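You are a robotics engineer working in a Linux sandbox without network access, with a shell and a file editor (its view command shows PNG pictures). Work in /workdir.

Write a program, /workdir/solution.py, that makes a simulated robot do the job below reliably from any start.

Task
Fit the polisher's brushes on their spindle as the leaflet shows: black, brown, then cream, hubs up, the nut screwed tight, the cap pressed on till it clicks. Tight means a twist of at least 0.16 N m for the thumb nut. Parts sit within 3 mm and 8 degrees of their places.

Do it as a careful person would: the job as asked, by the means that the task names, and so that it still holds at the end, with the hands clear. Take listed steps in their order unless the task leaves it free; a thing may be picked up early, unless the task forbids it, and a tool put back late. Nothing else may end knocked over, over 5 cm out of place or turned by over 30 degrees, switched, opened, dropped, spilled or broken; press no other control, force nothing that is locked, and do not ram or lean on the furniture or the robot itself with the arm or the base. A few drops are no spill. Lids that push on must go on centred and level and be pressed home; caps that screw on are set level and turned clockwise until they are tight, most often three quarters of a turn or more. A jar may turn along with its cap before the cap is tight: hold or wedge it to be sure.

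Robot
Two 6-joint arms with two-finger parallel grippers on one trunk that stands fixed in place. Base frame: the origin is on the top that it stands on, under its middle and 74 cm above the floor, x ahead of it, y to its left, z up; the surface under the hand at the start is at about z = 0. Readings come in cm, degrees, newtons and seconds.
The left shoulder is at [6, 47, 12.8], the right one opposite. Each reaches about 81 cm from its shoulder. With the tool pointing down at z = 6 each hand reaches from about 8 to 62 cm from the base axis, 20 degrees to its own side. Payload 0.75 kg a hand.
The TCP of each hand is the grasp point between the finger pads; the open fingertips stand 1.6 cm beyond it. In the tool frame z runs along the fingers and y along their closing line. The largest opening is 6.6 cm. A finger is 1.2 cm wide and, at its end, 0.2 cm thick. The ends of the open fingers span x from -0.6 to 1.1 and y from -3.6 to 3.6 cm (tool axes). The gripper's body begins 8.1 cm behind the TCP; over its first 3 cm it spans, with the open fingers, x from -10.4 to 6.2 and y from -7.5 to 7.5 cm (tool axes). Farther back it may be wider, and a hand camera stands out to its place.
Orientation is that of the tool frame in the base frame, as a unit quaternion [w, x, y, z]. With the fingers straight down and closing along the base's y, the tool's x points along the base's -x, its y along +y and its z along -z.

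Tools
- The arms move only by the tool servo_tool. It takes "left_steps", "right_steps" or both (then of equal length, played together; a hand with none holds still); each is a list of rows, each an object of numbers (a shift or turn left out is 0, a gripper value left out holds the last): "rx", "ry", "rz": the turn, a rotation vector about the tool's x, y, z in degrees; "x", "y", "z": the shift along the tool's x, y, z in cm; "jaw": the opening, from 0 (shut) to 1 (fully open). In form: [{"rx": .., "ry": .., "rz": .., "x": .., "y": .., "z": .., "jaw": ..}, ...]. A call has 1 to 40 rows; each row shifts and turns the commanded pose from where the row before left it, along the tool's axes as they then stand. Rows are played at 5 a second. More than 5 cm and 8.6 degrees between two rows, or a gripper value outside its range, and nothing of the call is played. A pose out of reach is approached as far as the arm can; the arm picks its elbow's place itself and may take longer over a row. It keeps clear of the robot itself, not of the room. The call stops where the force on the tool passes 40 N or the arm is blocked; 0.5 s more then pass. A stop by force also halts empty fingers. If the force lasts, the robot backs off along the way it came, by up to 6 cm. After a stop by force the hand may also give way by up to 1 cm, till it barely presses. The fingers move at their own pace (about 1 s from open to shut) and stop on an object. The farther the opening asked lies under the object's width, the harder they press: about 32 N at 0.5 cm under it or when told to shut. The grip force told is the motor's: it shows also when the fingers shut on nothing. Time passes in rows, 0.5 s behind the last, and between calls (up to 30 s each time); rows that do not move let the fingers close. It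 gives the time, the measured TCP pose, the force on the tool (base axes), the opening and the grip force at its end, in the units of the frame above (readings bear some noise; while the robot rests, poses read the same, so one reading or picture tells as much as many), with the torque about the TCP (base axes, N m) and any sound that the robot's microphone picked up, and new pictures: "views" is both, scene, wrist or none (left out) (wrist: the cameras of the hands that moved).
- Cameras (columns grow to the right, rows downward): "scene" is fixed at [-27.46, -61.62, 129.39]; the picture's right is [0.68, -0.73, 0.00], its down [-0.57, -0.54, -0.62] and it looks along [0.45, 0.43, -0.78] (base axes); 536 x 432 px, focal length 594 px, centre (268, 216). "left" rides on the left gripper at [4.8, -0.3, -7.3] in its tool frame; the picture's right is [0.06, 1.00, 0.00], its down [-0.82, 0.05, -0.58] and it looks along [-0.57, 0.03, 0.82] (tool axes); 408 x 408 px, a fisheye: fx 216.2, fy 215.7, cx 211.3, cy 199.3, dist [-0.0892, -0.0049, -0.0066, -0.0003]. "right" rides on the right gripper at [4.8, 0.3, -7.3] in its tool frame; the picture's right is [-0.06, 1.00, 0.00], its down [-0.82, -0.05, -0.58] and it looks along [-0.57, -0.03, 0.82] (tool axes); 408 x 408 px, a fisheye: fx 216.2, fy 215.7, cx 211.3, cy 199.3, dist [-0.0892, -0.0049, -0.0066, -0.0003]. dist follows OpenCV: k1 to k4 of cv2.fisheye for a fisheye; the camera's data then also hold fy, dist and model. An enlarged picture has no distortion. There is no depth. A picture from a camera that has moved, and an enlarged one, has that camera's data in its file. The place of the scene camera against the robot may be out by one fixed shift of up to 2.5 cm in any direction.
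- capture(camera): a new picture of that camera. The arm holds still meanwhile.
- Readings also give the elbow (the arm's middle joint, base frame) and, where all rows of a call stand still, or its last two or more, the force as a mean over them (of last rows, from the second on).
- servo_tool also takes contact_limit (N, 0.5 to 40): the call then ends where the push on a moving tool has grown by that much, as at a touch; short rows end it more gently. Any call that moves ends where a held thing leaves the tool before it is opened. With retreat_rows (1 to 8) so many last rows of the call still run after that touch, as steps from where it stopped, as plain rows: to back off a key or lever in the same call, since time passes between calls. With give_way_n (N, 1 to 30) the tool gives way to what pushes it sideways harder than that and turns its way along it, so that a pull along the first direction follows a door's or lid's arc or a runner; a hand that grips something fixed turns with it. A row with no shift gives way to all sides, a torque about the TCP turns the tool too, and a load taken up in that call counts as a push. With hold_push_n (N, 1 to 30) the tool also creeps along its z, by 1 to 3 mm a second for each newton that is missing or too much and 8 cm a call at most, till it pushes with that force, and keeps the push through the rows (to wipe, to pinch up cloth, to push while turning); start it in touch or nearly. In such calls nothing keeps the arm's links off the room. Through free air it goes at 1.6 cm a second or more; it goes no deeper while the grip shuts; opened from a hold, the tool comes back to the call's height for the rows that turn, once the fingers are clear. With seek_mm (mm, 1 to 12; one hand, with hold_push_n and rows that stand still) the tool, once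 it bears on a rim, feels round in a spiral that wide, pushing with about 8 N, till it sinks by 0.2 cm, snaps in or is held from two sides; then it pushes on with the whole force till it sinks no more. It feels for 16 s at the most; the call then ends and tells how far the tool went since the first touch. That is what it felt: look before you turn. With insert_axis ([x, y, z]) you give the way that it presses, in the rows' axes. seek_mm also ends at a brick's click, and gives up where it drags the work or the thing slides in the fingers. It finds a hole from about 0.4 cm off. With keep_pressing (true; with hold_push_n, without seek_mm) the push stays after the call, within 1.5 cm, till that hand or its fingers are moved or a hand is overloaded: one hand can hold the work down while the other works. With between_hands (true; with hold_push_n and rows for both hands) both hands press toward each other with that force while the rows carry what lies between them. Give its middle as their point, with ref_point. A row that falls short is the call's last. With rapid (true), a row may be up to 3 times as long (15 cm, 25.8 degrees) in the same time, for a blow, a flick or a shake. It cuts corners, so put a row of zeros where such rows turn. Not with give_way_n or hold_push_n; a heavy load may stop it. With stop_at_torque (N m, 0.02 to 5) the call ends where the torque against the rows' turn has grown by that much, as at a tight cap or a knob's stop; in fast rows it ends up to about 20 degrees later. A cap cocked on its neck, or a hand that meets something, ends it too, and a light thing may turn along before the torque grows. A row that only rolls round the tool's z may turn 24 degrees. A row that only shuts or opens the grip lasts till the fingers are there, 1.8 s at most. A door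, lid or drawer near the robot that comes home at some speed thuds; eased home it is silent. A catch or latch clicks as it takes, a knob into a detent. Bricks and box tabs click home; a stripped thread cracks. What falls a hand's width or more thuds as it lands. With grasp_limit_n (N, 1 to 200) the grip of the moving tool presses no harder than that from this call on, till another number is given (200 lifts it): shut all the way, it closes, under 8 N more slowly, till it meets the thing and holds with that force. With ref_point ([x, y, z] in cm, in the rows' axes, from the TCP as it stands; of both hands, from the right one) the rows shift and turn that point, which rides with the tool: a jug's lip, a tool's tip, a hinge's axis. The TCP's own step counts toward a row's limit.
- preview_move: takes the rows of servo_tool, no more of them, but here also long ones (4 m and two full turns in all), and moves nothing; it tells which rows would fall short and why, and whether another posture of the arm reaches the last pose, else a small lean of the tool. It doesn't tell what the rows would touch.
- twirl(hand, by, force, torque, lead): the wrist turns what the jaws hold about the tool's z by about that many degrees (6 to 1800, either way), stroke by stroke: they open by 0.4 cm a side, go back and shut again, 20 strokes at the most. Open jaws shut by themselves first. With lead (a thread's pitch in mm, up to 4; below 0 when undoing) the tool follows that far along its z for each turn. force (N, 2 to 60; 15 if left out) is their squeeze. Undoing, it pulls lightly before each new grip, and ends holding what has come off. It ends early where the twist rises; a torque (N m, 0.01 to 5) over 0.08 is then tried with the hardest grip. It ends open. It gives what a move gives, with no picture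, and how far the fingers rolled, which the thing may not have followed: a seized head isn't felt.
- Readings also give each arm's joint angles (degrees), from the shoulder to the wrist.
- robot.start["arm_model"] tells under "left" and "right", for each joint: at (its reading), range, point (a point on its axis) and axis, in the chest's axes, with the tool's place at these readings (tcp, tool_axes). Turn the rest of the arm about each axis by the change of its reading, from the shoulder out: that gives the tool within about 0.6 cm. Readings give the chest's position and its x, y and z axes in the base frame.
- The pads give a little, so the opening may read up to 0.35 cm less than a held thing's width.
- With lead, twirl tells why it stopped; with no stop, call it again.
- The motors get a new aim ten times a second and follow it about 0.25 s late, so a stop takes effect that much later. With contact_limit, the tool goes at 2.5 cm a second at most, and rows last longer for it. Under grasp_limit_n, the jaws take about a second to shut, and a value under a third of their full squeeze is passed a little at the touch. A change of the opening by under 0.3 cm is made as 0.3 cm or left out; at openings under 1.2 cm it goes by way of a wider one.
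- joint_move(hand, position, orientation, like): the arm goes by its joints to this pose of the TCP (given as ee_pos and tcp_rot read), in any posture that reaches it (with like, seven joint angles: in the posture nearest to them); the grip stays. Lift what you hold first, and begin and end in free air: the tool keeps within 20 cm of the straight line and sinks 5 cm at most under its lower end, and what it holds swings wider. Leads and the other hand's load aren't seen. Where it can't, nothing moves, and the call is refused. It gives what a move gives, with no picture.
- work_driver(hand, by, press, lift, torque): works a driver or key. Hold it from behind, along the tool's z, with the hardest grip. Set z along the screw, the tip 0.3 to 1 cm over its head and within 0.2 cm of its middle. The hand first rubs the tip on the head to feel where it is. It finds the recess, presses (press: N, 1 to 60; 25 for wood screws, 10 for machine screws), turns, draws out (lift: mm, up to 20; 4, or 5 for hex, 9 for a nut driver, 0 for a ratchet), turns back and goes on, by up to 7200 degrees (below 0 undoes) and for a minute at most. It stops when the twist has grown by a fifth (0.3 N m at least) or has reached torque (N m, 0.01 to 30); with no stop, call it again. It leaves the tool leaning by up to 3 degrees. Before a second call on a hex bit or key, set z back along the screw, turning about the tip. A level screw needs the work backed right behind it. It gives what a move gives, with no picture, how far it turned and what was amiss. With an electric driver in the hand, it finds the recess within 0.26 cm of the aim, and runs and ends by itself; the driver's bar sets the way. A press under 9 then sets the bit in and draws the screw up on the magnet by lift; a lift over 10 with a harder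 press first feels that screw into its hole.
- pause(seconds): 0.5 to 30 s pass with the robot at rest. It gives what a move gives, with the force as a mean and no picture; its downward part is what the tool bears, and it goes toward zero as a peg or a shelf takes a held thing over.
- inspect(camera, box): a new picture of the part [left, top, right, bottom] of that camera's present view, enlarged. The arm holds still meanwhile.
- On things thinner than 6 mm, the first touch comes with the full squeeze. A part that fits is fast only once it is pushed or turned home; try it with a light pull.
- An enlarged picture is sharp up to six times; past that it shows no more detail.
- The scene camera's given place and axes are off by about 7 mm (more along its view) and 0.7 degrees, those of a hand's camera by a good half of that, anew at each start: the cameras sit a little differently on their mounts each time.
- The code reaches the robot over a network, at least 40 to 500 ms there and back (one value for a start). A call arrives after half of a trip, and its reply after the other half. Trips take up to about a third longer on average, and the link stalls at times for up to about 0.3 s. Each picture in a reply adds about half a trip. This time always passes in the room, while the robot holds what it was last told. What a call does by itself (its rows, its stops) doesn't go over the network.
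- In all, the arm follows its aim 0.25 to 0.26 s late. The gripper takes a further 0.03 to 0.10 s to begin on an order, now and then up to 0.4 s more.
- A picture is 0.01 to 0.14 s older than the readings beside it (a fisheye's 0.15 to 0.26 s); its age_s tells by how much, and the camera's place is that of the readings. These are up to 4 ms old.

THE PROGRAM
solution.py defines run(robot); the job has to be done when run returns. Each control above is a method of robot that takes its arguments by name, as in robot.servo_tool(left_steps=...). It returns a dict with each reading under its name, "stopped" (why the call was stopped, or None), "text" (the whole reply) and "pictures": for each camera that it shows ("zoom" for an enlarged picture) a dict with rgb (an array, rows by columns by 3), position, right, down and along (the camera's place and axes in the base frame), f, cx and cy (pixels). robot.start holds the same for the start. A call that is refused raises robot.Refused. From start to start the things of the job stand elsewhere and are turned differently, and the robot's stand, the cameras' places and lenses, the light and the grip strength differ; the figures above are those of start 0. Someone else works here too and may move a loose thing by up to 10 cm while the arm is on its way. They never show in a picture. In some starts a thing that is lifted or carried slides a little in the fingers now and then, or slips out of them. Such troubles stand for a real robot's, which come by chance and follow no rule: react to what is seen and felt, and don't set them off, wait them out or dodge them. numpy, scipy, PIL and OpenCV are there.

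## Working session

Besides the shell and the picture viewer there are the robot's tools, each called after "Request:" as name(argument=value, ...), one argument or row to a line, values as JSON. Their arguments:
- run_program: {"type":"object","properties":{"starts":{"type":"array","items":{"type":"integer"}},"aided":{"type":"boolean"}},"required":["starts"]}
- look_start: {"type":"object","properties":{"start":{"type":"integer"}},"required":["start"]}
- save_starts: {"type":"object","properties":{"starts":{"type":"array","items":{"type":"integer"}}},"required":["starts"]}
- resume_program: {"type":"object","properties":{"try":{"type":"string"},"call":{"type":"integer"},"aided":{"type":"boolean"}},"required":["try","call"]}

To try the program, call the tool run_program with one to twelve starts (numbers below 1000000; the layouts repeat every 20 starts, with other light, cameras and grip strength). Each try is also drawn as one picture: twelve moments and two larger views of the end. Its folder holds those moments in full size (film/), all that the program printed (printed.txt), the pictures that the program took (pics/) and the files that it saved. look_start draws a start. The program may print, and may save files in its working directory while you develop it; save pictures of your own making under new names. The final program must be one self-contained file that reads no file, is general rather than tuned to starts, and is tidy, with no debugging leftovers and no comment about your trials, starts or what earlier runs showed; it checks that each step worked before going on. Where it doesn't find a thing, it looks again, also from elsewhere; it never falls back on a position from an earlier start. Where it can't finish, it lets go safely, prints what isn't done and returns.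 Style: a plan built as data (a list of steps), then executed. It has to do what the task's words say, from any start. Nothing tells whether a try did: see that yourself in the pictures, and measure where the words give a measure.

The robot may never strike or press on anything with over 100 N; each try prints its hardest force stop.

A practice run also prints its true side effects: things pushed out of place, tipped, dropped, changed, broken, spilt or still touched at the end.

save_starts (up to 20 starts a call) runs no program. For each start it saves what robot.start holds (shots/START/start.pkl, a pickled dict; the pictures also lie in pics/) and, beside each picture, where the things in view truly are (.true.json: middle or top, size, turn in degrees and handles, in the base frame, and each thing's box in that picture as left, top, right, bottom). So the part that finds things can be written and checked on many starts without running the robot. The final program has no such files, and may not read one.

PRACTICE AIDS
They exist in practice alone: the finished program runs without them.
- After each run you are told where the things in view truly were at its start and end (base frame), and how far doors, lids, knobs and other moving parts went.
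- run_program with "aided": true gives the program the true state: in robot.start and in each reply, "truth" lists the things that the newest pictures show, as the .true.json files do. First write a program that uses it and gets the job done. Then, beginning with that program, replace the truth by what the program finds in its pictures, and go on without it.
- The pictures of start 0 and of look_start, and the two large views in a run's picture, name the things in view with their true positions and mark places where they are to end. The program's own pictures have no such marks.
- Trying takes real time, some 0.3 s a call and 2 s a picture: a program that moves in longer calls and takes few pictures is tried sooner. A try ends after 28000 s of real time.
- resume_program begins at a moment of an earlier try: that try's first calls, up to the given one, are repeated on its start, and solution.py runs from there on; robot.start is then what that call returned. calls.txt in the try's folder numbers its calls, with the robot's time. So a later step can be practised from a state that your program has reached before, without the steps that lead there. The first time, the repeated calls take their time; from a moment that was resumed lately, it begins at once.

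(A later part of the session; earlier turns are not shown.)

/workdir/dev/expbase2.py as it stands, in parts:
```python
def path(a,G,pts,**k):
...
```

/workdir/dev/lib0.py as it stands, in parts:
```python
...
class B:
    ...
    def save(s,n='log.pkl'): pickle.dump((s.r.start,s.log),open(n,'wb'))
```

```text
truly, at the start (base frame, cm): brush flange middle [23.0, -2.1, 0.5], turned 37.0 degrees; wheel brush middle [40.9, 15.7, 1.8], turned -155.0 degrees; spacer ring middle [28.5, 21.8, 0.6], turned 32.0 degrees; wheel brush middle [46.8, -28.0, 1.8], turned -63.0 degrees; spacer ring middle [14.5, 0.0, 0.6], turned 58.0 degrees; wheel brush middle [22.9, 38.4, 1.8], turned 39.0 degrees; brush flange middle [25.3, -28.6, 0.5], turned -89.0 degrees; ball bearing middle [25.5, 12.3, 0.5], turned -23.0 degrees; thumb nut middle [44.1, -12.3, 0.7], turned 8.0 degrees; end cap middle [57.0, 21.3, 0.8], turned 149.0 degrees
truly, at the end (base frame, cm): brush flange middle [23.0, -2.1, 0.5], turned 37.0 degrees; wheel brush middle [40.9, 15.7, 1.8], turned -155.0 degrees; spacer ring middle [28.5, 21.8, 0.6], turned 32.0 degrees; wheel brush middle [46.8, -28.0, 1.8], turned -63.0 degrees; spacer ring middle [14.5, 0.0, 0.6], turned 58.0 degrees; wheel brush middle [22.9, 38.4, 1.8], turned 39.0 degrees; brush flange middle [25.3, -28.6, 0.5], turned -89.0 degrees; ball bearing middle [25.5, 12.3, 0.5], turned -23.0 degrees; thumb nut middle [44.1, -12.3, 0.7], turned 8.0 degrees; end cap middle [57.0, 21.3, 0.8], turned 149.0 degrees
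. 109.  32.] [0.15 0.18 0.07] [-0.11  0.16  0.02] [-0.03  0.05  0.27] [0.04 0.02 0.02] [ 0.   -0.03 -0.04] [-0.04 -1.21 -0.46 -0.28 -0.18 -0.22  0.21  0.15  0.39  0.24  0.16 -0.05]
left [-42. -13.  90.  10. 116. -13.] [ 0.14 -0.04 -0.01] [0.08 0.06 0.18] [0.17 0.03 0.06] [ 0.03 -0.06 -0.05] [-0.01  0.02 -0.02] [ 0.21 -0.83 -0.78 -0.36 -0.18  0.16  0.61  0.17  0.13 -0.07  0.37  0.26]
left [-45.  10.  65.   0. 105. -35.] [-0.14  0.06  0.11] [-0.16 -0.04  0.09] [-0.11 -0.09  0.09] [-0.02 -0.09  0.1 ] [ 0.02 -0.06  0.08] [ 0.14 -1.25 -0.73 -0.67 -0.38  0.07  0.51  0.05  0.36 -0.07  0.2   0.26]
left [-67.  -6.  85.  14.  85.   1.] [-0.04  0.05 -0.05] [-0.01  0.04 -0.02] [ 0.02 -0.03 -0.02] [-0.08  0.22 -0.06] [-0.06  0.15  0.06] [ 0.25 -1.42 -0.51 -0.74 -0.28  0.07  0.56 -0.11  0.52 -0.3   0.2   0.07]
left [-77.  -6.  78.  -5. 118.  36.] [ 0.1  -0.09  0.11] [ 0.11 -0.04  0.04] [ 0.1  -0.03  0.03] [ 0.09  0.02 -0.04] [ 0.02 -0.1  -0.01] [ 0.3  -1.28 -0.83 -0.66 -0.22  0.07  0.82  0.03  0.39 -0.3   0.23  0.66]
left [-82.  15.  62.  -7. 117. -29.] [-0.1   0.12  0.08] [-0.    0.13  0.22] [-0.08 -0.07  0.2 ] [ 0.   -0.01 -0.19] [-0.01 -0.07  0.04] [ 0.34 -1.49 -0.47 -0.83 -0.24  0.26  0.75 -0.19  0.24 -0.3  -0.01  0.66]
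left [ 10. -16.  89.  -0. 107.   0.] [ 0.27  0.34 -0.37] [-0.05  0.22 -0.11] [ 0.02 -0.05  0.02] [ 0.06 -0.12  0.07] [ 0.03 -0.12  0.05] [-0.03 -1.49 -0.48 -0.34 -0.3   0.26  0.49  0.29  0.15  0.33  0.03  0.14]
right [-16.  -6.  82.   2. 109.  24.] [-0.08  0.14  0.27] [ 0.32 -1.2  -0.72 -0.4  -0.16  0.15  0.2   0.24  0.5  -0.22  0.4   0.3 ]
right [  4.  16.  57.  13. 109. -32.] [ 0.12  0.26 -0.06] [ 0.32 -1.2  -0.9  -0.4  -0.16  0.11  0.45  0.38  0.5  -0.39  0.37  0.3 ]
right [ 42. -13.  90. -10. 116.  13.] [0.21 0.58 0.01] [ 0.32 -0.5  -0.9  -0.28 -0.16  0.11  0.7   0.38 -0.14 -0.39  0.65  0.6 ]
right [ 45.  10.  65.  -0. 105.  35.] [ 0.14 -0.06 -0.1 ] [ 0.32 -0.5  -0.99 -0.28 -0.07  0.11  0.49  0.52 -0.14 -0.2   0.65  0.43]
right [ 67.  -6.  85. -14.  85.  -1.] [ 0.23 -0.15 -0.19] [ 0.32 -0.56 -0.99 -0.08 -0.26 -0.19  0.18  0.52  0.08 -0.2   0.65  0.43]
right [ 77.  -6.  78.   5. 118. -36.] [ 0.13  0.04 -0.11] [ 0.32 -0.56 -0.83 -0.08 -0.26 -0.67 -0.26  0.49  0.08  0.28  0.46  0.43]
right [ 82.  15.  62.   7. 117.  29.] [-0.2  -0.37 -0.02] [ 0.32 -0.56 -0.38 -0.08 -0.18 -0.67 -0.24  0.23  0.08  0.48  0.46  0.04]
right [-10. -16.  89.   0. 107.  -0.] [ 0.15 -0.39  0.05] [ 0.43 -0.56 -0.55 -0.08 -0.25 -0.28 -0.24  0.36  0.08 -0.17  0.46  0.04]
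cpu 0

start 10: the program ran to its end; ended at 80 s after 63 calls; force stops 0; side effects: none; picture: runs/021_start10/film.png
truly, at the start (base frame, cm): brush flange middle [28.0, 6.4, 0.5], turned -177.0 degrees; wheel brush middle [49.3, -1.8, 1.8], turned 114.0 degrees; spacer ring middle [45.3, 10.8, 0.6], turned -92.0 degrees; wheel brush middle [42.4, -25.3, 1.8], turned 163.0 degrees; spacer ring middle [8.1, -25.6, 0.6], turned 7.0 degrees; wheel brush middle [38.6, 31.5, 1.8], turned -71.0 degrees; brush flange middle [47.4, -37.5, 0.5], turned 144.0 degrees; ball bearing middle [22.5, -20.6, 0.5], turned 125.0 degrees; thumb nut middle [15.0, 10.7, 0.7], turned -113.0 degrees; end cap middle [13.6, -23.5, 0.8], turned 110.0 degrees
truly, at the end (base frame, cm): brush flange middle [28.0, 6.4, 0.5], turned -177.0 degrees; wheel brush middle [49.3, -1.8, 1.8], turned 114.0 degrees; spacer ring middle [45.3, 10.8, 0.6], turned -92.0 degrees; wheel brush middle [42.4, -25.3, 1.8], turned 163.0 degrees; spacer ring middle [8.1, -25.6, 0.6], turned 7.0 degrees; wheel brush middle [38.6, 31.5, 1.8], turned -71.0 degrees; brush flange middle [47.4, -37.5, 0.5], turned 144.0 degrees; ball bearing middle [22.5, -20.6, 0.5], turned 125.0 degrees; thumb nut middle [15.0, 10.7, 0.7], turned -113.0 degrees; end cap middle [13.6, -23.5, 0.8], turned 110.0 degrees; leaflet middle [67.0, -36.8, 13.3], turned -89.0 degrees
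. 109.  32.] [-0.06 -0.03  0.07] [-0.21 -0.02  0.28] [-0.13 -0.03  0.11] [0.11 0.05 0.01] [ 0.12  0.07 -0.01] [-0.11 -1.34 -0.1  -0.18 -0.43 -0.18  0.11  0.01  0.62  0.21 -0.26  0.11]
left [-42. -13.  90.  10. 116. -13.] [ 0.05 -0.12  0.05] [ 0.06 -0.01  0.26] [ 0.08 -0.05  0.07] [ 0.05 -0.03 -0.02] [-0.12  0.16  0.03] [ 0.02 -0.96 -0.53 -0.28 -0.26  0.23  0.33  0.09  0.24 -0.    0.26  0.11]
left [-45.  10.  65.   0. 105. -35.] [-0.16 -0.06 -0.01] [-0.12  0.05 -0.03] [-0.1   0.06 -0.03] [-0.07  0.05  0.1 ] [-0.05  0.04  0.13] [-0.03 -1.61 -0.28 -0.53 -0.84  0.11  0.33 -0.08  0.96 -0.    0.26  0.11]
left [-67.  -6.  85.  14.  85.   1.] [-0.01 -0.17  0.04] [ 0.13 -0.12  0.22] [-0.05  0.13  0.06] [ 0.02 -0.14 -0.01] [-0.02 -0.15  0.08] [ 0.01 -1.2  -0.34 -0.44 -0.26  0.11  0.27 -0.15  0.29 -0.18 -0.14 -0.08]
left [-77.  -6.  78.  -5. 118.  36.] [-0.08  0.14  0.16] [ 0.03 -0.01 -0.02] [ 0.13  0.   -0.08] [ 0.11  0.13 -0.01] [ 0.05  0.   -0.02] [ 0.13 -1.07 -0.31 -0.6  -0.11  0.11  0.54 -0.2   0.21 -0.18  0.13  0.19]
left [-82.  15.  62.  -7. 117. -29.] [-0.08 -0.04  0.14] [-0.02 -0.01 -0.07] [-0.01 -0.04 -0.03] [-0.01 -0.04 -0.02] [0.   0.04 0.12] [ 0.06 -1.24 -0.23 -0.61 -0.24 -0.07  0.54 -0.24  0.24 -0.18 -0.07  0.19]
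left [ 10. -16.  89.  -0. 107.   0.] [ 0.02  0.08 -0.05] [ 0.03 -0.   -0.07] [-0.01  0.01 -0.01] [-0.01  0.01 -0.02] [-0.02  0.02 -0.04] [-0.29 -1.24 -0.33 -0.3  -0.15 -0.07  0.39  0.08  0.24  0.33  0.13 -0.17]
right [-16.  -6.  82.   2. 109.  24.] [0.01 0.04 0.2 ] [ 0.27 -1.2  -0.72 -0.4  -0.27 -0.04  0.2   0.3   0.5  -0.24  0.4   0.3 ]
right [  4.  16.  57.  13. 109. -32.] [0.15 0.21 0.02] [ 0.27 -1.2  -1.07 -0.4  -0.27 -0.    0.36  0.51  0.5  -0.28  0.49  0.3 ]
right [ 42. -13.  90. -10. 116.  13.] [ 0.49  0.28 -0.36] [ 0.27 -0.62 -1.07 -0.5  -0.27 -0.    0.3   0.51  0.35 -0.28  0.31  0.23]
right [ 45.  10.  65.  -0. 105.  35.] [-0.19 -0.13 -0.07] [ 0.27 -0.62 -0.77 -0.5  -0.27 -0.    0.28  0.35  0.35 -0.17  0.31  0.17]
right [ 67.  -6.  85. -14.  85.  -1.] [0.   0.02 0.04] [ 0.27 -0.65 -0.77 -0.14 -0.31 -0.14  0.09  0.35  0.3  -0.17  0.31  0.17]
right [ 77.  -6.  78.   5. 118. -36.] [ 0.   -0.14 -0.04] [ 0.27 -0.65 -0.56 -0.14 -0.31 -0.54 -0.17  0.22  0.3   0.19  0.28  0.17]
right [ 82.  15.  62.   7. 117.  29.] [-0.18  0.05 -0.08] [ 0.27 -0.65 -0.56 -0.14 -0.31 -0.54 -0.18  0.29  0.3   0.47  0.28  0.07]
right [-10. -16.  89.   0. 107.  -0.] [-0.03 -0.3   0.26] [ 0.34 -0.65 -0.8  -0.14 -0.21 -0.15 -0.18  0.27  0.3  -0.05  0.28  0.07]
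cpu 0

start 11: the program ran to its end; ended at 97 s after 63 calls; force stops 0; side effects: none; picture: runs/021_start11/film.png
truly, at the start (base frame, cm): brush flange middle [48.9, 12.7, 0.5], turned 73.0 degrees; wheel brush middle [43.0, 25.4, 1.8], turned 2.0 degrees; spacer ring middle [26.7, 8.0, 0.6], turned -82.0 degrees; wheel brush middle [42.5, -4.4, 1.8], turned -61.0 degrees; spacer ring middle [15.2, 17.3, 0.6], turned 76.0 degrees; wheel brush middle [36.0, 46.7, 1.8], turned -154.0 degrees; brush flange middle [49.8, -18.7, 0.5], turned -112.0 degrees; ball bearing middle [16.3, -0.4, 0.5], turned -120.0 degrees; thumb nut middle [33.6, 22.8, 0.7], turned -168.0 degrees; end cap middle [42.2, 7.6, 0.8], turned 149.0 degrees
truly, at the end (base frame, cm): brush flange middle [48.9, 12.7, 0.5], turned 73.0 degrees; wheel brush middle [43.0, 25.4, 1.8], turned 2.0 degrees; spacer ring middle [26.7, 8.0, 0.6], turned -82.0 degrees; wheel brush middle [42.5, -4.4, 1.8], turned -61.0 degrees; spacer ring middle [15.2, 17.3, 0.6], turned 76.0 degrees; wheel brush middle [36.0, 46.7, 1.8], turned -154.0 degrees; brush flange middle [49.8, -18.7, 0.5], turned -112.0 degrees; ball bearing middle [16.3, -0.4, 0.5], turned -120.0 degrees; thumb nut middle [33.6, 22.8, 0.7], turned -168.0 degrees; end cap middle [42.2, 7.6, 0.8], turned 149.0 degrees
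7. -13. 109.  32.] [0.09 0.5  0.01] [0.01 0.01 0.03] [-0.02 -0.12 -0.12] [-0.03 -0.02 -0.15] [0.07 0.02 0.23] [-0.69 -1.1  -0.44  0.41 -0.1  -1.01 -0.33  0.13  0.24  0.7   0.19 -0.06]
left [-42. -13.  90.  10. 116. -13.] [ 0.25  0.03 -0.22] [ 0.14  0.08 -0.03] [ 0.05 -0.01 -0.05] [ 0.05 -0.01 -0.07] [-0.   -0.14 -0.04] [-0.31 -0.72 -0.59  0.15 -0.1  -0.38  0.02  0.49  0.13  0.52  0.33  0.26]
left [-45.  10.  65.   0. 105. -35.] [ 0.09 -0.05  0.05] [-0.12  0.04 -0.03] [ 0.01 -0.01  0.11] [0.05 0.05 0.14] [0.04 0.03 0.09] [-0.2  -0.93 -0.46 -0.02 -0.38  0.12  0.06  0.39  0.08  0.52  0.33  0.26]
left [-67.  -6.  85.  14.  85.   1.] [ 0.05 -0.19 -0.39] [ 0.07  0.13 -0.01] [ 0.07 -0.    0.1 ] [-0.05 -0.16  0.13] [-0.05  0.    0.02] [-0.03 -0.7  -0.47 -0.3  -0.34  0.12  0.23  0.31 -0.01  0.15  0.11  0.07]
left [-77.  -6.  78.  -5. 118.  36.] [-0.06  0.01  0.08] [-0.08 -0.03 -0.01] [ 0.06 -0.   -0.03] [ 0.06  0.01 -0.03] [-0.04  0.02 -0.01] [ 0.02 -0.7  -0.73 -0.43 -0.34  0.12  0.21  0.59 -0.01  0.15  0.53  0.38]
left [-82.  15.  62.  -7. 117. -29.] [-0.04 -0.02  0.09] [0.03 0.17 0.21] [0.04 0.01 0.13] [ 0.02  0.   -0.05] [ 0.02 -0.01  0.03] [ 0.05 -0.89 -0.5  -0.6  -0.15  0.31  0.34  0.41 -0.14  0.15  0.24  0.38]
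left [ 10. -16.  89.  -0. 107.   0.] [ 0.11 -0.19  0.27] [ 0.04 -0.37  0.08] [ 0.2  -0.13 -0.22] [ 0.15 -0.08 -0.2 ] [-0.04  0.02 -0.02] [-1.06 -0.68 -0.64  0.1  -0.07 -0.84 -0.43  0.45 -0.14  0.71  0.03 -0.2 ]
right [-16.  -6.  82.   2. 109.  24.] [ 0.09 -0.01  0.14] [-0.01 -1.2  -0.59 -0.4  -0.4  -0.3   0.2   0.24  0.5   0.15  0.28  0.38]
right [  4.  16.  57.  13. 109. -32.] [-0.06 -0.01  0.01] [-0.01 -1.2  -0.2  -0.4  -0.4  -0.34  0.11 -0.02  0.5   0.3  -0.04  0.38]
right [ 42. -13.  90. -10. 116.  13.] [-0.08  0.09 -0.24] [-0.01 -1.02 -0.2  -0.05 -0.4  -0.34 -0.03 -0.02  0.58  0.3   0.05  0.05]
right [ 45.  10.  65.  -0. 105.  35.] [-0.09  0.01  0.2 ] [-0.01 -1.02 -0.27 -0.05 -0.34 -0.34 -0.09 -0.11  0.58  0.52  0.05  0.04]
right [ 67.  -6.  85. -14.  85.  -1.] [-0.01  0.07  0.24] [-0.01 -1.06 -0.27  0.43 -0.35 -0.54 -0.31 -0.11  0.36  0.52  0.05  0.04]
right [ 77.  -6.  78.   5. 118. -36.] [-0.16  0.05  0.12] [-0.01 -1.06 -0.39  0.43 -0.35 -0.35 -0.27 -0.11  0.36  0.73  0.09  0.04]
right [ 82.  15.  62.   7. 117.  29.] [-0.14  0.02  0.21] [-0.01 -1.06 -0.54  0.43 -0.35 -0.35 -0.21 -0.16  0.36  0.82  0.15  0.04]
right [-10. -16.  89.   0. 107.  -0.] [ 0.07 -0.15 -0.4 ] [ 0.07 -1.06 -0.17  0.43 -0.66 -0.11 -0.21 -0.13  0.36  0.51  0.15  0.04]
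cpu 0
```

```bash
cd /workdir; sed 's/  */ /g' runs/021_start0/printed.txt | cut -c1-250
```

```text
left [ 16. -6. 82. -2. 109. -24.] [0.04 0.08 0.28] [ 0.15 -0.08 0.08] [-0. -0.05 0.07] [ 0.04 -0.07 -0.16] [ 0.09 0.01 -0.14] [-0.85 -1.06 -0.87 0.18 -0.2 -0.39 -0.13 0.35 0.5 0.99 0.2 0.03]
left [ -4. 16. 57. -13. 109. 32.] [ 0.06 0.4 -0.1 ] [0.07 0.15 0.13] [-0. -0.1 0.06] [-0.03 -0.08 0.11] [ 0.01 -0.05 0.15] [-0.61 -1.19 -0.7 0.48 -0.11 -0.39 -0.17 0.33 0.17 0.78 0.02 -0.17]
left [-42. -13. 90. 10. 116. -13.] [-0.01 -0.05 -0.47] [ 0.01 -0. -0.13] [-0.01 0.02 0.01] [ 0.12 -0.08 -0.09] [ 0.01 -0.02 -0.05] [-0.44 -0.63 -0.74 0.11 -0.02 0.01 0.17 0.45 0.36 0.5 0.12 -0.17]
left [-45. 10. 65. 0. 105. -35.] [ 0.19 0.05 -0.01] [-0.14 0.01 0. ] [-0.13 0.05 -0.02] [ 0.17 -0.05 -0. ] [ 0.11 -0.11 -0.03] [-0.25 -0.62 -0.59 -0.09 -0.31 -0.12 0.15 0.37 0.37 0.5 0.01 -0.17]
left [-67. -6. 85. 14. 85. 1.] [-0. 0.11 0.1 ] [ 0.09 0.03 -0.06] [ 0.03 -0.04 0.02] [ 0.03 -0.05 0.02] [ 0.03 -0.05 0.02] [ 0.02 -0.69 -0.49 -0.52 -0.39 -0.12 0.47 0.37 0.17 0.05 -0.13 0.26]
left [-77. -6. 78. -5. 118. 36.] [-0. 0.1 -0.05] [-0.04 0.05 -0.05] [-0.04 -0.06 -0.06] [ 0.07 -0.09 -0.09] [ 0.07 0.11 -0.06] [ 0.23 -0.56 -0.43 -0.61 -0.09 -0.12 0.47 0.42 0.3 -0.06 -0.19 0.18]
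left [-82. 15. 62. -7. 117. -29.] [-0.09 0.09 0.09] [ 0.07 0.06 -0.02] [-0.06 0.09 0.01] [-0.06 0.07 0.02] [-0.05 0.04 0.05] [ 0.21 -0.94 -0.24 -0.6 -0.17 0.02 0.47 0.36 0.62 -0.24 -0.24 0.18]
left [ 10. -16. 89. -0. 107. 0.] [ 0.1 -0.21 0.26] [ 0.13 -0.19 -0.08] [ 0.01 -0.13 -0.02] [-0.03 -0.11 -0.02] [-0.07 -0.03 0. ] [-1.18 -0.76 -0.51 0.01 -0.08 -1.06 -0.25 0.31 0.62 0.9 -0.08 -0.37]
right [-16. -6. 82. 2. 109. 24.] [0. 0.01 0.06] [-0.02 -1.2 -0.44 -0.4 -0.4 -0.3 0.2 0.17 0.5 0.14 0.25 0.19]
right [ 4. 16. 57. 13. 109. -32.] [ 0.01 0. -0.08] [-0.02 -1.2 -0.15 -0.4 -0.4 -0.23 0.21 0.02 0.5 0.1 -0.03 0.19]
right [ 42. -13. 90. -10. 116. 13.] [ 0.25 0.18 -0.19] [-0.02 -0.67 -0.15 -0.15 -0.4 -0.23 -0.04 0.02 0.21 0.1 0.14 0.06]
right [ 45. 10. 65. -0. 105. 35.] [-0.05 -0.07 0.19] [-0.02 -0.67 -0.22 -0.15 -0.3 -0.23 -0.22 -0.06 0.21 0.44 0.14 -0.16]
right [ 67. -6. 85. -14. 85. -1.] [-0.28 -0.08 0.27] [-0.02 -0.97 -0.22 0.1 -0.31 -0.19 -0.17 -0.06 0.29 0.44 0.14 -0.16]
right [ 77. -6. 78. 5. 118. -36.] [-0.06 0.04 0.13] [-0.02 -0.97 -0.22 0.1 -0.31 -0.37 -0.28 -0.19 0.29 0.7 -0.01 -0.16]
right [ 82. 15. 62. 7. 117. 29.] [-0.14 -0.02 0.11] [-0.02 -0.97 -0.19 0.1 -0.31 -0.37 -0.25 -0.3 0.29 0.85 -0.05 -0.05]
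right [-10. -16. 89. 0. 107. -0.] [ 0.21 -0.46 -0.1 ] [-0.1 -0.97 -0.38 0.1 -0.31 -0.24 -0.25 0.02 0.29 0.35 -0.05 -0.05]
cpu 0
```

```bash
cd /workdir && ls && ls dev src runs && cat src/a_geometry.py && cat dev/exp11.py && cat dev/harness.py
```

```text
dev
pics
runs
shots
solution.py
src
start0
dev:
a1.py
a10.py
a11.py
a12.py
a2.py
a3.py
a4.py
a5.py
a6.py
a7.py
a8.py
a9.py
cal1.pkl
calib0.py
calib1.py
calib2.py
cam.py
exp1.py
exp10.py
exp11.py
exp2.py
exp3.py
exp4.py
exp5.py
exp6.py
exp7.py
exp8.py
exp9.py
expbase.py
expbase2.py
harness.py
kin.py
lib0.py
m_left_0.png
m_left_10.png
m_right_0.png
m_right_10.png
m_scene_0.png
m_scene_12.png
m_scene_18.png
m_scene_6.png
mont.py
s.png
sheet.py
st.py
st2.py
truth.py

runs:
002_start0
003_start0
004_start0
005_start0
006_start0
007_start0
008_start0
009_start0
010_start0
011_start0
012_start0
013_start0
014_start0
015_start0
016_start0
017_start0
018_start0
019_start0
019_start20
020_start0
020_start20
021_start0
021_start1
021_start10
021_start11
021_start2
021_start3
021_start4
021_start5
021_start6
021_start7
021_start8
021_start9

src:
a_geometry.py
import math
from collections import namedtuple

import cv2
import numpy as np
from scipy.optimize import least_squares
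from scipy.spatial.transform import Rotation

# ---------------------------------------------------------------- geometry
# Lengths are in cm, poses are 4 x 4 matrices, and most functions take stacks of them.

SHOULDER = {'left': np.array([6.0, 47.0, 12.8]), 'right': np.array([6.0, -47.0, 12.8])}
UPPER_ARM = np.array([5.955, 0.0, 30.0])
FOREARM = 30.0
HAND = 19.97
JOINT_AXES = (2, 1, 1, 2, 1, 2)
JOINT_LOW = np.radians([-170, -98, 26, -110, 14, -165])
JOINT_HIGH = np.radians([170, 66, 160, 110, 121, 165])
STIFFNESS = np.array([73.0, 245.0, 280.0, 30.0, 100.0, 9.0])    # N m per radian
UP = np.array([0.0, 0.0, 1.0])


def turn(axis, angle):
    """The pose turned by angle (radians) about the x, y or z axis (0, 1, 2)."""
    pose = np.zeros(np.shape(angle) + (4, 4))
    i, j = (axis + 1) % 3, (axis + 2) % 3
    pose[..., axis, axis] = pose[..., 3, 3] = 1
    pose[..., i, i] = pose[..., j, j] = np.cos(angle)
    pose[..., j, i] = np.sin(angle)
    pose[..., i, j] = -np.sin(angle)
    return pose


def shift(vector):
    pose = np.tile(np.eye(4), np.shape(vector)[:-1] + (1, 1))
    pose[..., :3, 3] = vector
    return pose


def pose_from(position, rotation):
    pose = shift(position)
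    pose[..., :3, :3] = rotation.as_matrix()
    return pose


def apply(pose, points):
    """Points given in the pose's axes, in the outer axes."""
    return np.asarray(points) @ pose[:3, :3].T + pose[:3, 3]


def angle_between(a, b):
    """The turn from pose a to pose b, as a rotation vector in degrees in a's axes."""
    return Rotation.from_matrix(a[:3, :3].T @ b[:3, :3]).as_rotvec(degrees=True)


def tool_pose(position, heading, lean, point=(0.0, 0.0, 0.0)):
    """Fingers down but leaning toward heading (degrees), with that point of the tool at position."""
    return (shift(position) @ turn(2, np.radians(heading)) @ turn(1, np.radians(180 - np.asarray(lean)))
            @ shift(-np.asarray(point)))


def line(start, end, step=3.0, degrees=6.0):
    """Poses along the straight way from start (left out) to end."""
    way, swing = end[:3, 3] - start[:3, 3], angle_between(start, end)
    count = max(1, math.ceil(max(np.linalg.norm(way) / step, np.linalg.norm(swing) / degrees)))
    share = np.arange(1, count + 1)[:, None] / count
    return shift(share * way) @ start @ pose_from(0 * share * way, Rotation.from_rotvec(share * swing, degrees=True))


def bearing(side, position):
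    way = np.asarray(position)[:2] - SHOULDER[side][:2]
    return math.degrees(math.atan2(way[1], way[0]))


def distance(a, b):
    """The level distance between two places."""
    return math.hypot(a[0] - b[0], a[1] - b[1])


def chain(side, joints):
    """The poses of the six joints and, last, of the tool."""
    links = (SHOULDER[side], 0 * UP, UPPER_ARM, FOREARM * UP, 0 * UP, 0 * UP)
    poses = [np.eye(4)]
    for k, (link, axis) in enumerate(zip(links, JOINT_AXES)):
        poses.append(poses[-1] @ shift(link) @ turn(axis, joints[..., k]))
    return poses[1:] + [poses[-1] @ shift(HAND * UP)]


def forward(side, joints):
    return chain(side, joints)[-1]


def inverse(side, pose):
    """The joint angles for a tool pose; out of reach, those of the stretched arm."""
    wrist = pose[..., :3, 3] - HAND * pose[..., :3, 2] - SHOULDER[side]
    upper, kink = np.linalg.norm(UPPER_ARM), math.atan2(UPPER_ARM[0], UPPER_ARM[2])
    bend = np.arccos(np.clip(((wrist ** 2).sum(-1) - upper ** 2 - FOREARM ** 2) / (2 * upper * FOREARM), -1, 1))
    waist = np.arctan2(wrist[..., 1], wrist[..., 0])
    shoulder = (np.arctan2(np.hypot(wrist[..., 0], wrist[..., 1]), wrist[..., 2]) - kink
                - np.arctan2(FOREARM * np.sin(bend), upper + FOREARM * np.cos(bend)))
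    rest = turn(1, -shoulder - bend - kink) @ turn(2, -waist) @ pose
    return np.stack([waist, shoulder, bend + kink, np.arctan2(rest[..., 1, 2], rest[..., 0, 2]),
                     np.arccos(np.clip(rest[..., 2, 2], -1, 1)), np.arctan2(rest[..., 2, 1], -rest[..., 2, 0])], -1)


def jacobian(side, joints, point):
    """How a point of the tool moves with each joint, in cm per radian (3 x 6)."""
    poses = chain(side, joints)
    place = apply(poses[-1], point)
    return np.array([np.cross(pose[:3, axis], place - pose[:3, 3]) for pose, axis in zip(poses, JOINT_AXES)]).T

GRIP=np.array([0.1,0,1.0])
class Arm:
    def __init__(s,robot,side):
        s.r=robot; s.side=side; s.state=robot.start; s.aim=s.read(); s.offsets=np.zeros(6)
        s.slack=np.radians([[-.2,-1.2,-.5,-.4,-.4,-.3],[.2,.3,.5,.4,.4,.3]]); s.lead=np.zeros(6)
    def read(s):
        w,x,y,z=s.state[s.side+'_tcp_rot']; return pose_from(np.array(s.state[s.side+'_ee_pos']),Rotation.from_quat([x,y,z,w]))
    def joints(s): return inverse(s.side,s.read())+s.offsets
    def send(s,aims,**k):
        rows=[]
        for a in aims:
            for p in line(s.aim,a,4.5,8):
                d=(np.linalg.inv(s.aim)@p)[:3,3]; rows.append(dict(zip(('x','y','z','rx','ry','rz'),map(float,[*d,*angle_between(s.aim,p)])))); s.aim=p
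        for i in range(0,len(rows),40): s.state=s.r.servo_tool(**{s.side+'_steps':rows[i:i+40]},**k)
        if 'out of reach' in s.state['text'] or s.state['stopped']: print('!!',s.state['text'][-200:])
    def follow(s,poses,learn=True,still=0,**k):
        q0=s.joints(); Q=inverse(s.side,poses); prev=q0; aims=[]; eps=np.radians([.06,.06,.1,.2,.15,.5])
        for q in Q:
            d=q-prev; s.lead=np.where(d>eps,s.slack[1],np.where(d<-eps,s.slack[0],s.lead)); prev=np.where(abs(d)>eps,q,prev)
            aims.append(forward(s.side,q+s.lead-s.offsets))
        s.send(aims+aims[-1:]*still,**k)
        q1=s.joints(); lag=Q[-1]+s.lead-q1; e=Q[-1]-q1
        if learn:
            for j in range(6):
                k=int(s.lead[j]==s.slack[1,j])
                if s.lead[j] in s.slack[:,j]: s.slack[k,j]+=.5*e[j]; s.lead[j]=s.slack[k,j]
        return apply(poses[-1],GRIP)-apply(forward(s.side,q1),GRIP),np.degrees(e)
SURVEY=[(15,30,31,25,-5,0),(-10,42,29,-30,5,12),(-35,24,31,10,-10,-12),(-45,40,29,35,0,0),(-60,38,30,-10,15,-15),(-80,28,33,-35,-5,10),(-85,38,28,30,-15,0)]
def run(robot):
    for side,sg in (('left',1),('right',-1)):
        a=Arm(robot,side)
        for b,r,z,h,lean,roll in SURVEY+[(10,26,32,0,0,0)]:
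            P=SHOULDER[side]*[1,1,0]+[r*np.cos(np.radians(b)),sg*r*np.sin(np.radians(b)),z]
            T=tool_pose(P,sg*(b+h),lean)@turn(0,np.radians(sg*roll))
            e,eq=a.follow(line(a.aim,T),still=1); out=[e]
            if side=='left':
              for i in range(4):
                e,eq=a.follow(T[None],still=1); out.append(e)
            print(side,np.degrees(inverse(side,T)).round(),*out,np.degrees(a.slack).ravel())
            if b!=10: robot.capture(camera=side)
    robot.capture(camera='scene')


# ---- dev harness (not part of the final program)
import pickle as _pk, time as _tm
class _Logged:
    def __init__(s, r): s._r=r; s.start=r.start; s.Refused=r.Refused; s.log=[]; s.notes=[]
    def __getattr__(s, n):
        f=getattr(s._r,n)
        def g(**k):
            r=f(**k); s.log.append((n,k,r)); return r
        return g
_run=run
def run(robot):
    np.set_printoptions(precision=2,suppress=True,linewidth=200)
    global LOG
    LOG=_Logged(robot); t=_tm.process_time()
    try: _run(LOG)
    finally:
        _pk.dump((robot.start,LOG.log,LOG.notes),open('log.pkl','wb')); print('cpu',round(_tm.process_time()-t))
```

```bash
cd /workdir && cat dev/truth.py dev/cam.py dev/sheet.py && ls runs/021_start0 runs/021_start0/pics && cat runs/021_start0/printed.txt | head -50
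```

```text
import json,glob,numpy as np
SP={0:(35.8,1.0),1:(28.8,2.5),2:(36,1.7),3:(33.4,10.4),4:(29.4,14.6),5:(30,3.4),6:(29.6,13.4),7:(35.5,12.1),8:(34.5,.9),9:(35.5,2.3),10:(29.9,-12),11:(36.6,10.8),12:(38.1,5.5),13:(32.1,4.5),14:(36.5,8.4),15:(25,20.9),16:(35.1,-8),17:(30.1,-1.6),18:(34.5,2.2),19:(36.3,-.5)}
def things(s):
    out={}
    for f in glob.glob(f'shots/{s%20}/pics/*.true.json'):
        for t in json.load(open(f))['things']: out[(t['name'],tuple(t['centre']))]=t
    return list(out.values())
import numpy as np, cv2
class Cam:
    def __init__(s,p):
        s.rgb=p.get('rgb'); s.o=np.array(p['position'],float); R=np.array([p['right'],p['down'],p['along']],float).T
        u,_,v=np.linalg.svd(R); s.R=u@v
        s.f=np.array([p['f'],p.get('fy',p['f'])]); s.c=np.array([p['cx'],p['cy']]); s.k=p.get('dist') if p.get('model')=='fisheye' else None
    def pc(s,q):
        if s.k is None: return q[...,:2]/np.maximum(q[...,2:],1e-3)*s.f+s.c
        r=np.hypot(q[...,0],q[...,1]); t=np.arctan2(r,q[...,2]); t=np.minimum(t,1.35); t2=t*t; k=s.k
        d=t*(1+t2*(k[0]+t2*(k[1]+t2*(k[2]+t2*k[3]))))
        return q[...,:2]*(d/np.maximum(r,1e-9))[...,None]*s.f+s.c
    def proj(s,P): return s.pc((np.asarray(P,float)-s.o)@s.R)
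    def rayc(s,uv):
        x=(np.asarray(uv,float)-s.c)/s.f
        if s.k is None: d=np.concatenate([x,np.ones_like(x[...,:1])],-1); return d/np.linalg.norm(d,axis=-1,keepdims=True)
        r=np.maximum(np.linalg.norm(x,axis=-1),1e-9); T=np.linspace(0,1.35,500); t2=T*T; k=s.k
        t=np.interp(r,T*(1+t2*(k[0]+t2*(k[1]+t2*(k[2]+t2*k[3])))),T)
        return np.concatenate([x*(np.sin(t)/r)[...,None],np.cos(t)[...,None]],-1)
    def hit(s,uv,z):
        d=s.rayc(uv)@s.R.T; return s.o+d*((z-s.o[2])/d[...,2:])
def circ(c,r,n=48):
    a=np.linspace(0,2*np.pi,n,endpoint=False); return np.array(c)+np.stack([r*np.cos(a),r*np.sin(a),0*a],1)
import sys, glob, numpy as np
from PIL import Image, ImageDraw
def sheet(files,out,c=4,sz=None):
    ims=[]
    for f in files:
        im=Image.open(f).convert('RGB')
        if sz: im.thumbnail((sz,sz))
        ImageDraw.Draw(im).text((3,3),f.split('/')[-1][:-4],fill=(255,255,0)); ims.append(im)
    w=max(i.width for i in ims); h=max(i.height for i in ims)
    S=Image.new('RGB',(w*min(c,len(ims)),h*((len(ims)+c-1)//c)))
    for k,i in enumerate(ims): S.paste(i,(k%c*w,k//c*h))
    S.save(out)
if __name__=='__main__':
    run=glob.glob(f'runs/{int(sys.argv[1]):03d}_*')[0]
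    ids=[]
    for a in sys.argv[2].split(','):
        if '-' in a: x,y=a.split('-'); ids+=range(int(x),int(y)+1)
        else: ids.append(int(a))
    fs=[f for i in ids for f in sorted(glob.glob(f'{run}/pics/{i:03d}_*.png'))]
    sheet(fs,'dev/s.png',int(sys.argv[3]) if len(sys.argv)>3 else 4,int(sys.argv[4]) if len(sys.argv)>4 else None)
runs/021_start0:
calls.txt
film
film.png
log.pkl
pics
printed.txt
solution.py

runs/021_start0/pics:
000_left.json
000_left.png
000_right.json
000_right.png
000_scene.json
000_scene.png
007_left.json
007_left.png
014_left.json
014_left.png
021_left.json
021_left.png
028_left.json
028_left.png
035_left.json
035_left.png
042_left.json
042_left.png
049_left.json
049_left.png
058_right.json
058_right.png
060_right.json
060_right.png
063_right.json
063_right.png
065_right.json
065_right.png
068_right.json
068_right.png
070_right.json
070_right.png
073_right.json
073_right.png
075_scene.json
075_scene.png
left [ 16.  -6.  82.  -2. 109. -24.] [0.04 0.08 0.28] [ 0.15 -0.08  0.08] [-0.   -0.05  0.07] [ 0.04 -0.07 -0.16] [ 0.09  0.01 -0.14] [-0.85 -1.06 -0.87  0.18 -0.2  -0.39 -0.13  0.35  0.5   0.99  0.2   0.03]
left [ -4.  16.  57. -13. 109.  32.] [ 0.06  0.4  -0.1 ] [0.07 0.15 0.13] [-0.   -0.1   0.06] [-0.03 -0.08  0.11] [ 0.01 -0.05  0.15] [-0.61 -1.19 -0.7   0.48 -0.11 -0.39 -0.17  0.33  0.17  0.78  0.02 -0.17]
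left [-42. -13.  90.  10. 116. -13.] [-0.01 -0.05 -0.47] [ 0.01 -0.   -0.13] [-0.01  0.02  0.01] [ 0.12 -0.08 -0.09] [ 0.01 -0.02 -0.05] [-0.44 -0.63 -0.74  0.11 -0.02  0.01  0.17  0.45  0.36  0.5   0.12 -0.17]
left [-45.  10.  65.   0. 105. -35.] [ 0.19  0.05 -0.01] [-0.14  0.01  0.  ] [-0.13  0.05 -0.02] [ 0.17 -0.05 -0.  ] [ 0.11 -0.11 -0.03] [-0.25 -0.62 -0.59 -0.09 -0.31 -0.12  0.15  0.37  0.37  0.5   0.01 -0.17]
left [-67.  -6.  85.  14.  85.   1.] [-0.    0.11  0.1 ] [ 0.09  0.03 -0.06] [ 0.03 -0.04  0.02] [ 0.03 -0.05  0.02] [ 0.03 -0.05  0.02] [ 0.02 -0.69 -0.49 -0.52 -0.39 -0.12  0.47  0.37  0.17  0.05 -0.13  0.26]
left [-77.  -6.  78.  -5. 118.  36.] [-0.    0.1  -0.05] [-0.04  0.05 -0.05] [-0.04 -0.06 -0.06] [ 0.07 -0.09 -0.09] [ 0.07  0.11 -0.06] [ 0.23 -0.56 -0.43 -0.61 -0.09 -0.12  0.47  0.42  0.3  -0.06 -0.19  0.18]
left [-82.  15.  62.  -7. 117. -29.] [-0.09  0.09  0.09] [ 0.07  0.06 -0.02] [-0.06  0.09  0.01] [-0.06  0.07  0.02] [-0.05  0.04  0.05] [ 0.21 -0.94 -0.24 -0.6  -0.17  0.02  0.47  0.36  0.62 -0.24 -0.24  0.18]
left [ 10. -16.  89.  -0. 107.   0.] [ 0.1  -0.21  0.26] [ 0.13 -0.19 -0.08] [ 0.01 -0.13 -0.02] [-0.03 -0.11 -0.02] [-0.07 -0.03  0.  ] [-1.18 -0.76 -0.51  0.01 -0.08 -1.06 -0.25  0.31  0.62  0.9  -0.08 -0.37]
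right [-16.  -6.  82.   2. 109.  24.] [0.   0.01 0.06] [-0.02 -1.2  -0.44 -0.4  -0.4  -0.3   0.2   0.17  0.5   0.14  0.25  0.19]
right [  4.  16.  57.  13. 109. -32.] [ 0.01  0.   -0.08] [-0.02 -1.2  -0.15 -0.4  -0.4  -0.23  0.21  0.02  0.5   0.1  -0.03  0.19]
right [ 42. -13.  90. -10. 116.  13.] [ 0.25  0.18 -0.19] [-0.02 -0.67 -0.15 -0.15 -0.4  -0.23 -0.04  0.02  0.21  0.1   0.14  0.06]
right [ 45.  10.  65.  -0. 105.  35.] [-0.05 -0.07  0.19] [-0.02 -0.67 -0.22 -0.15 -0.3  -0.23 -0.22 -0.06  0.21  0.44  0.14 -0.16]
right [ 67.  -6.  85. -14.  85.  -1.] [-0.28 -0.08  0.27] [-0.02 -0.97 -0.22  0.1  -0.31 -0.19 -0.17 -0.06  0.29  0.44  0.14 -0.16]
right [ 77.  -6.  78.   5. 118. -36.] [-0.06  0.04  0.13] [-0.02 -0.97 -0.22  0.1  -0.31 -0.37 -0.28 -0.19  0.29  0.7  -0.01 -0.16]
right [ 82.  15.  62.   7. 117.  29.] [-0.14 -0.02  0.11] [-0.02 -0.97 -0.19  0.1  -0.31 -0.37 -0.25 -0.3   0.29  0.85 -0.05 -0.05]
right [-10. -16.  89.   0. 107.  -0.] [ 0.21 -0.46 -0.1 ] [-0.1  -0.97 -0.38  0.1  -0.31 -0.24 -0.25  0.02  0.29  0.35 -0.05 -0.05]
cpu 0
```

```bash
cd /workdir && cat > dev/sheet.py <<'EOF'
import sys, glob, os, numpy as np
from PIL import Image, ImageDraw
def sheet(files,out,c=4,sz=None):
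    ims=[]
    for f in files:
        if isinstance(f,str): im=Image.open(f).convert('RGB'); name=f.split('/')[-1][:-4]
        else: im=Image.fromarray(f[1]); name=f[0]
        if sz: im.thumbnail((sz,sz))
        ImageDraw.Draw(im).text((3,3),name,fill=(255,255,0)); ims.append(im)
    w=max(i.width for i in ims); h=max(i.height for i in ims)
    S=Image.new('RGB',(w*min(c,len(ims)),h*((len(ims)+c-1)//c)))
    for k,i in enumerate(ims): S.paste(i,(k%c*w,k//c*h))
    if os.path.exists(out): os.remove(out)
    S.save(out)
if __name__=='__main__':
    a=sys.argv[1].split('_'); run=glob.glob(f'runs/{int(a[0]):03d}_'+(f'start{a[1]}' if len(a)>1 else '*'))[0]
    ids=[]
    for a in sys.argv[2].split(','):
        if '-' in a: x,y=a.split('-'); ids+=range(int(x),int(y)+1)
        else: ids.append(int(a))
    fs=[f for i in ids for f in sorted(glob.glob(f'{run}/pics/{i:03d}_*.png'))]
    sheet(fs,'dev/s.png',int(sys.argv[3]) if len(sys.argv)>3 else 4,int(sys.argv[4]) if len(sys.argv)>4 else None)
EOF
python3 dev/sheet.py 21_3 1-80 4 408
```

```text
(no output)
```

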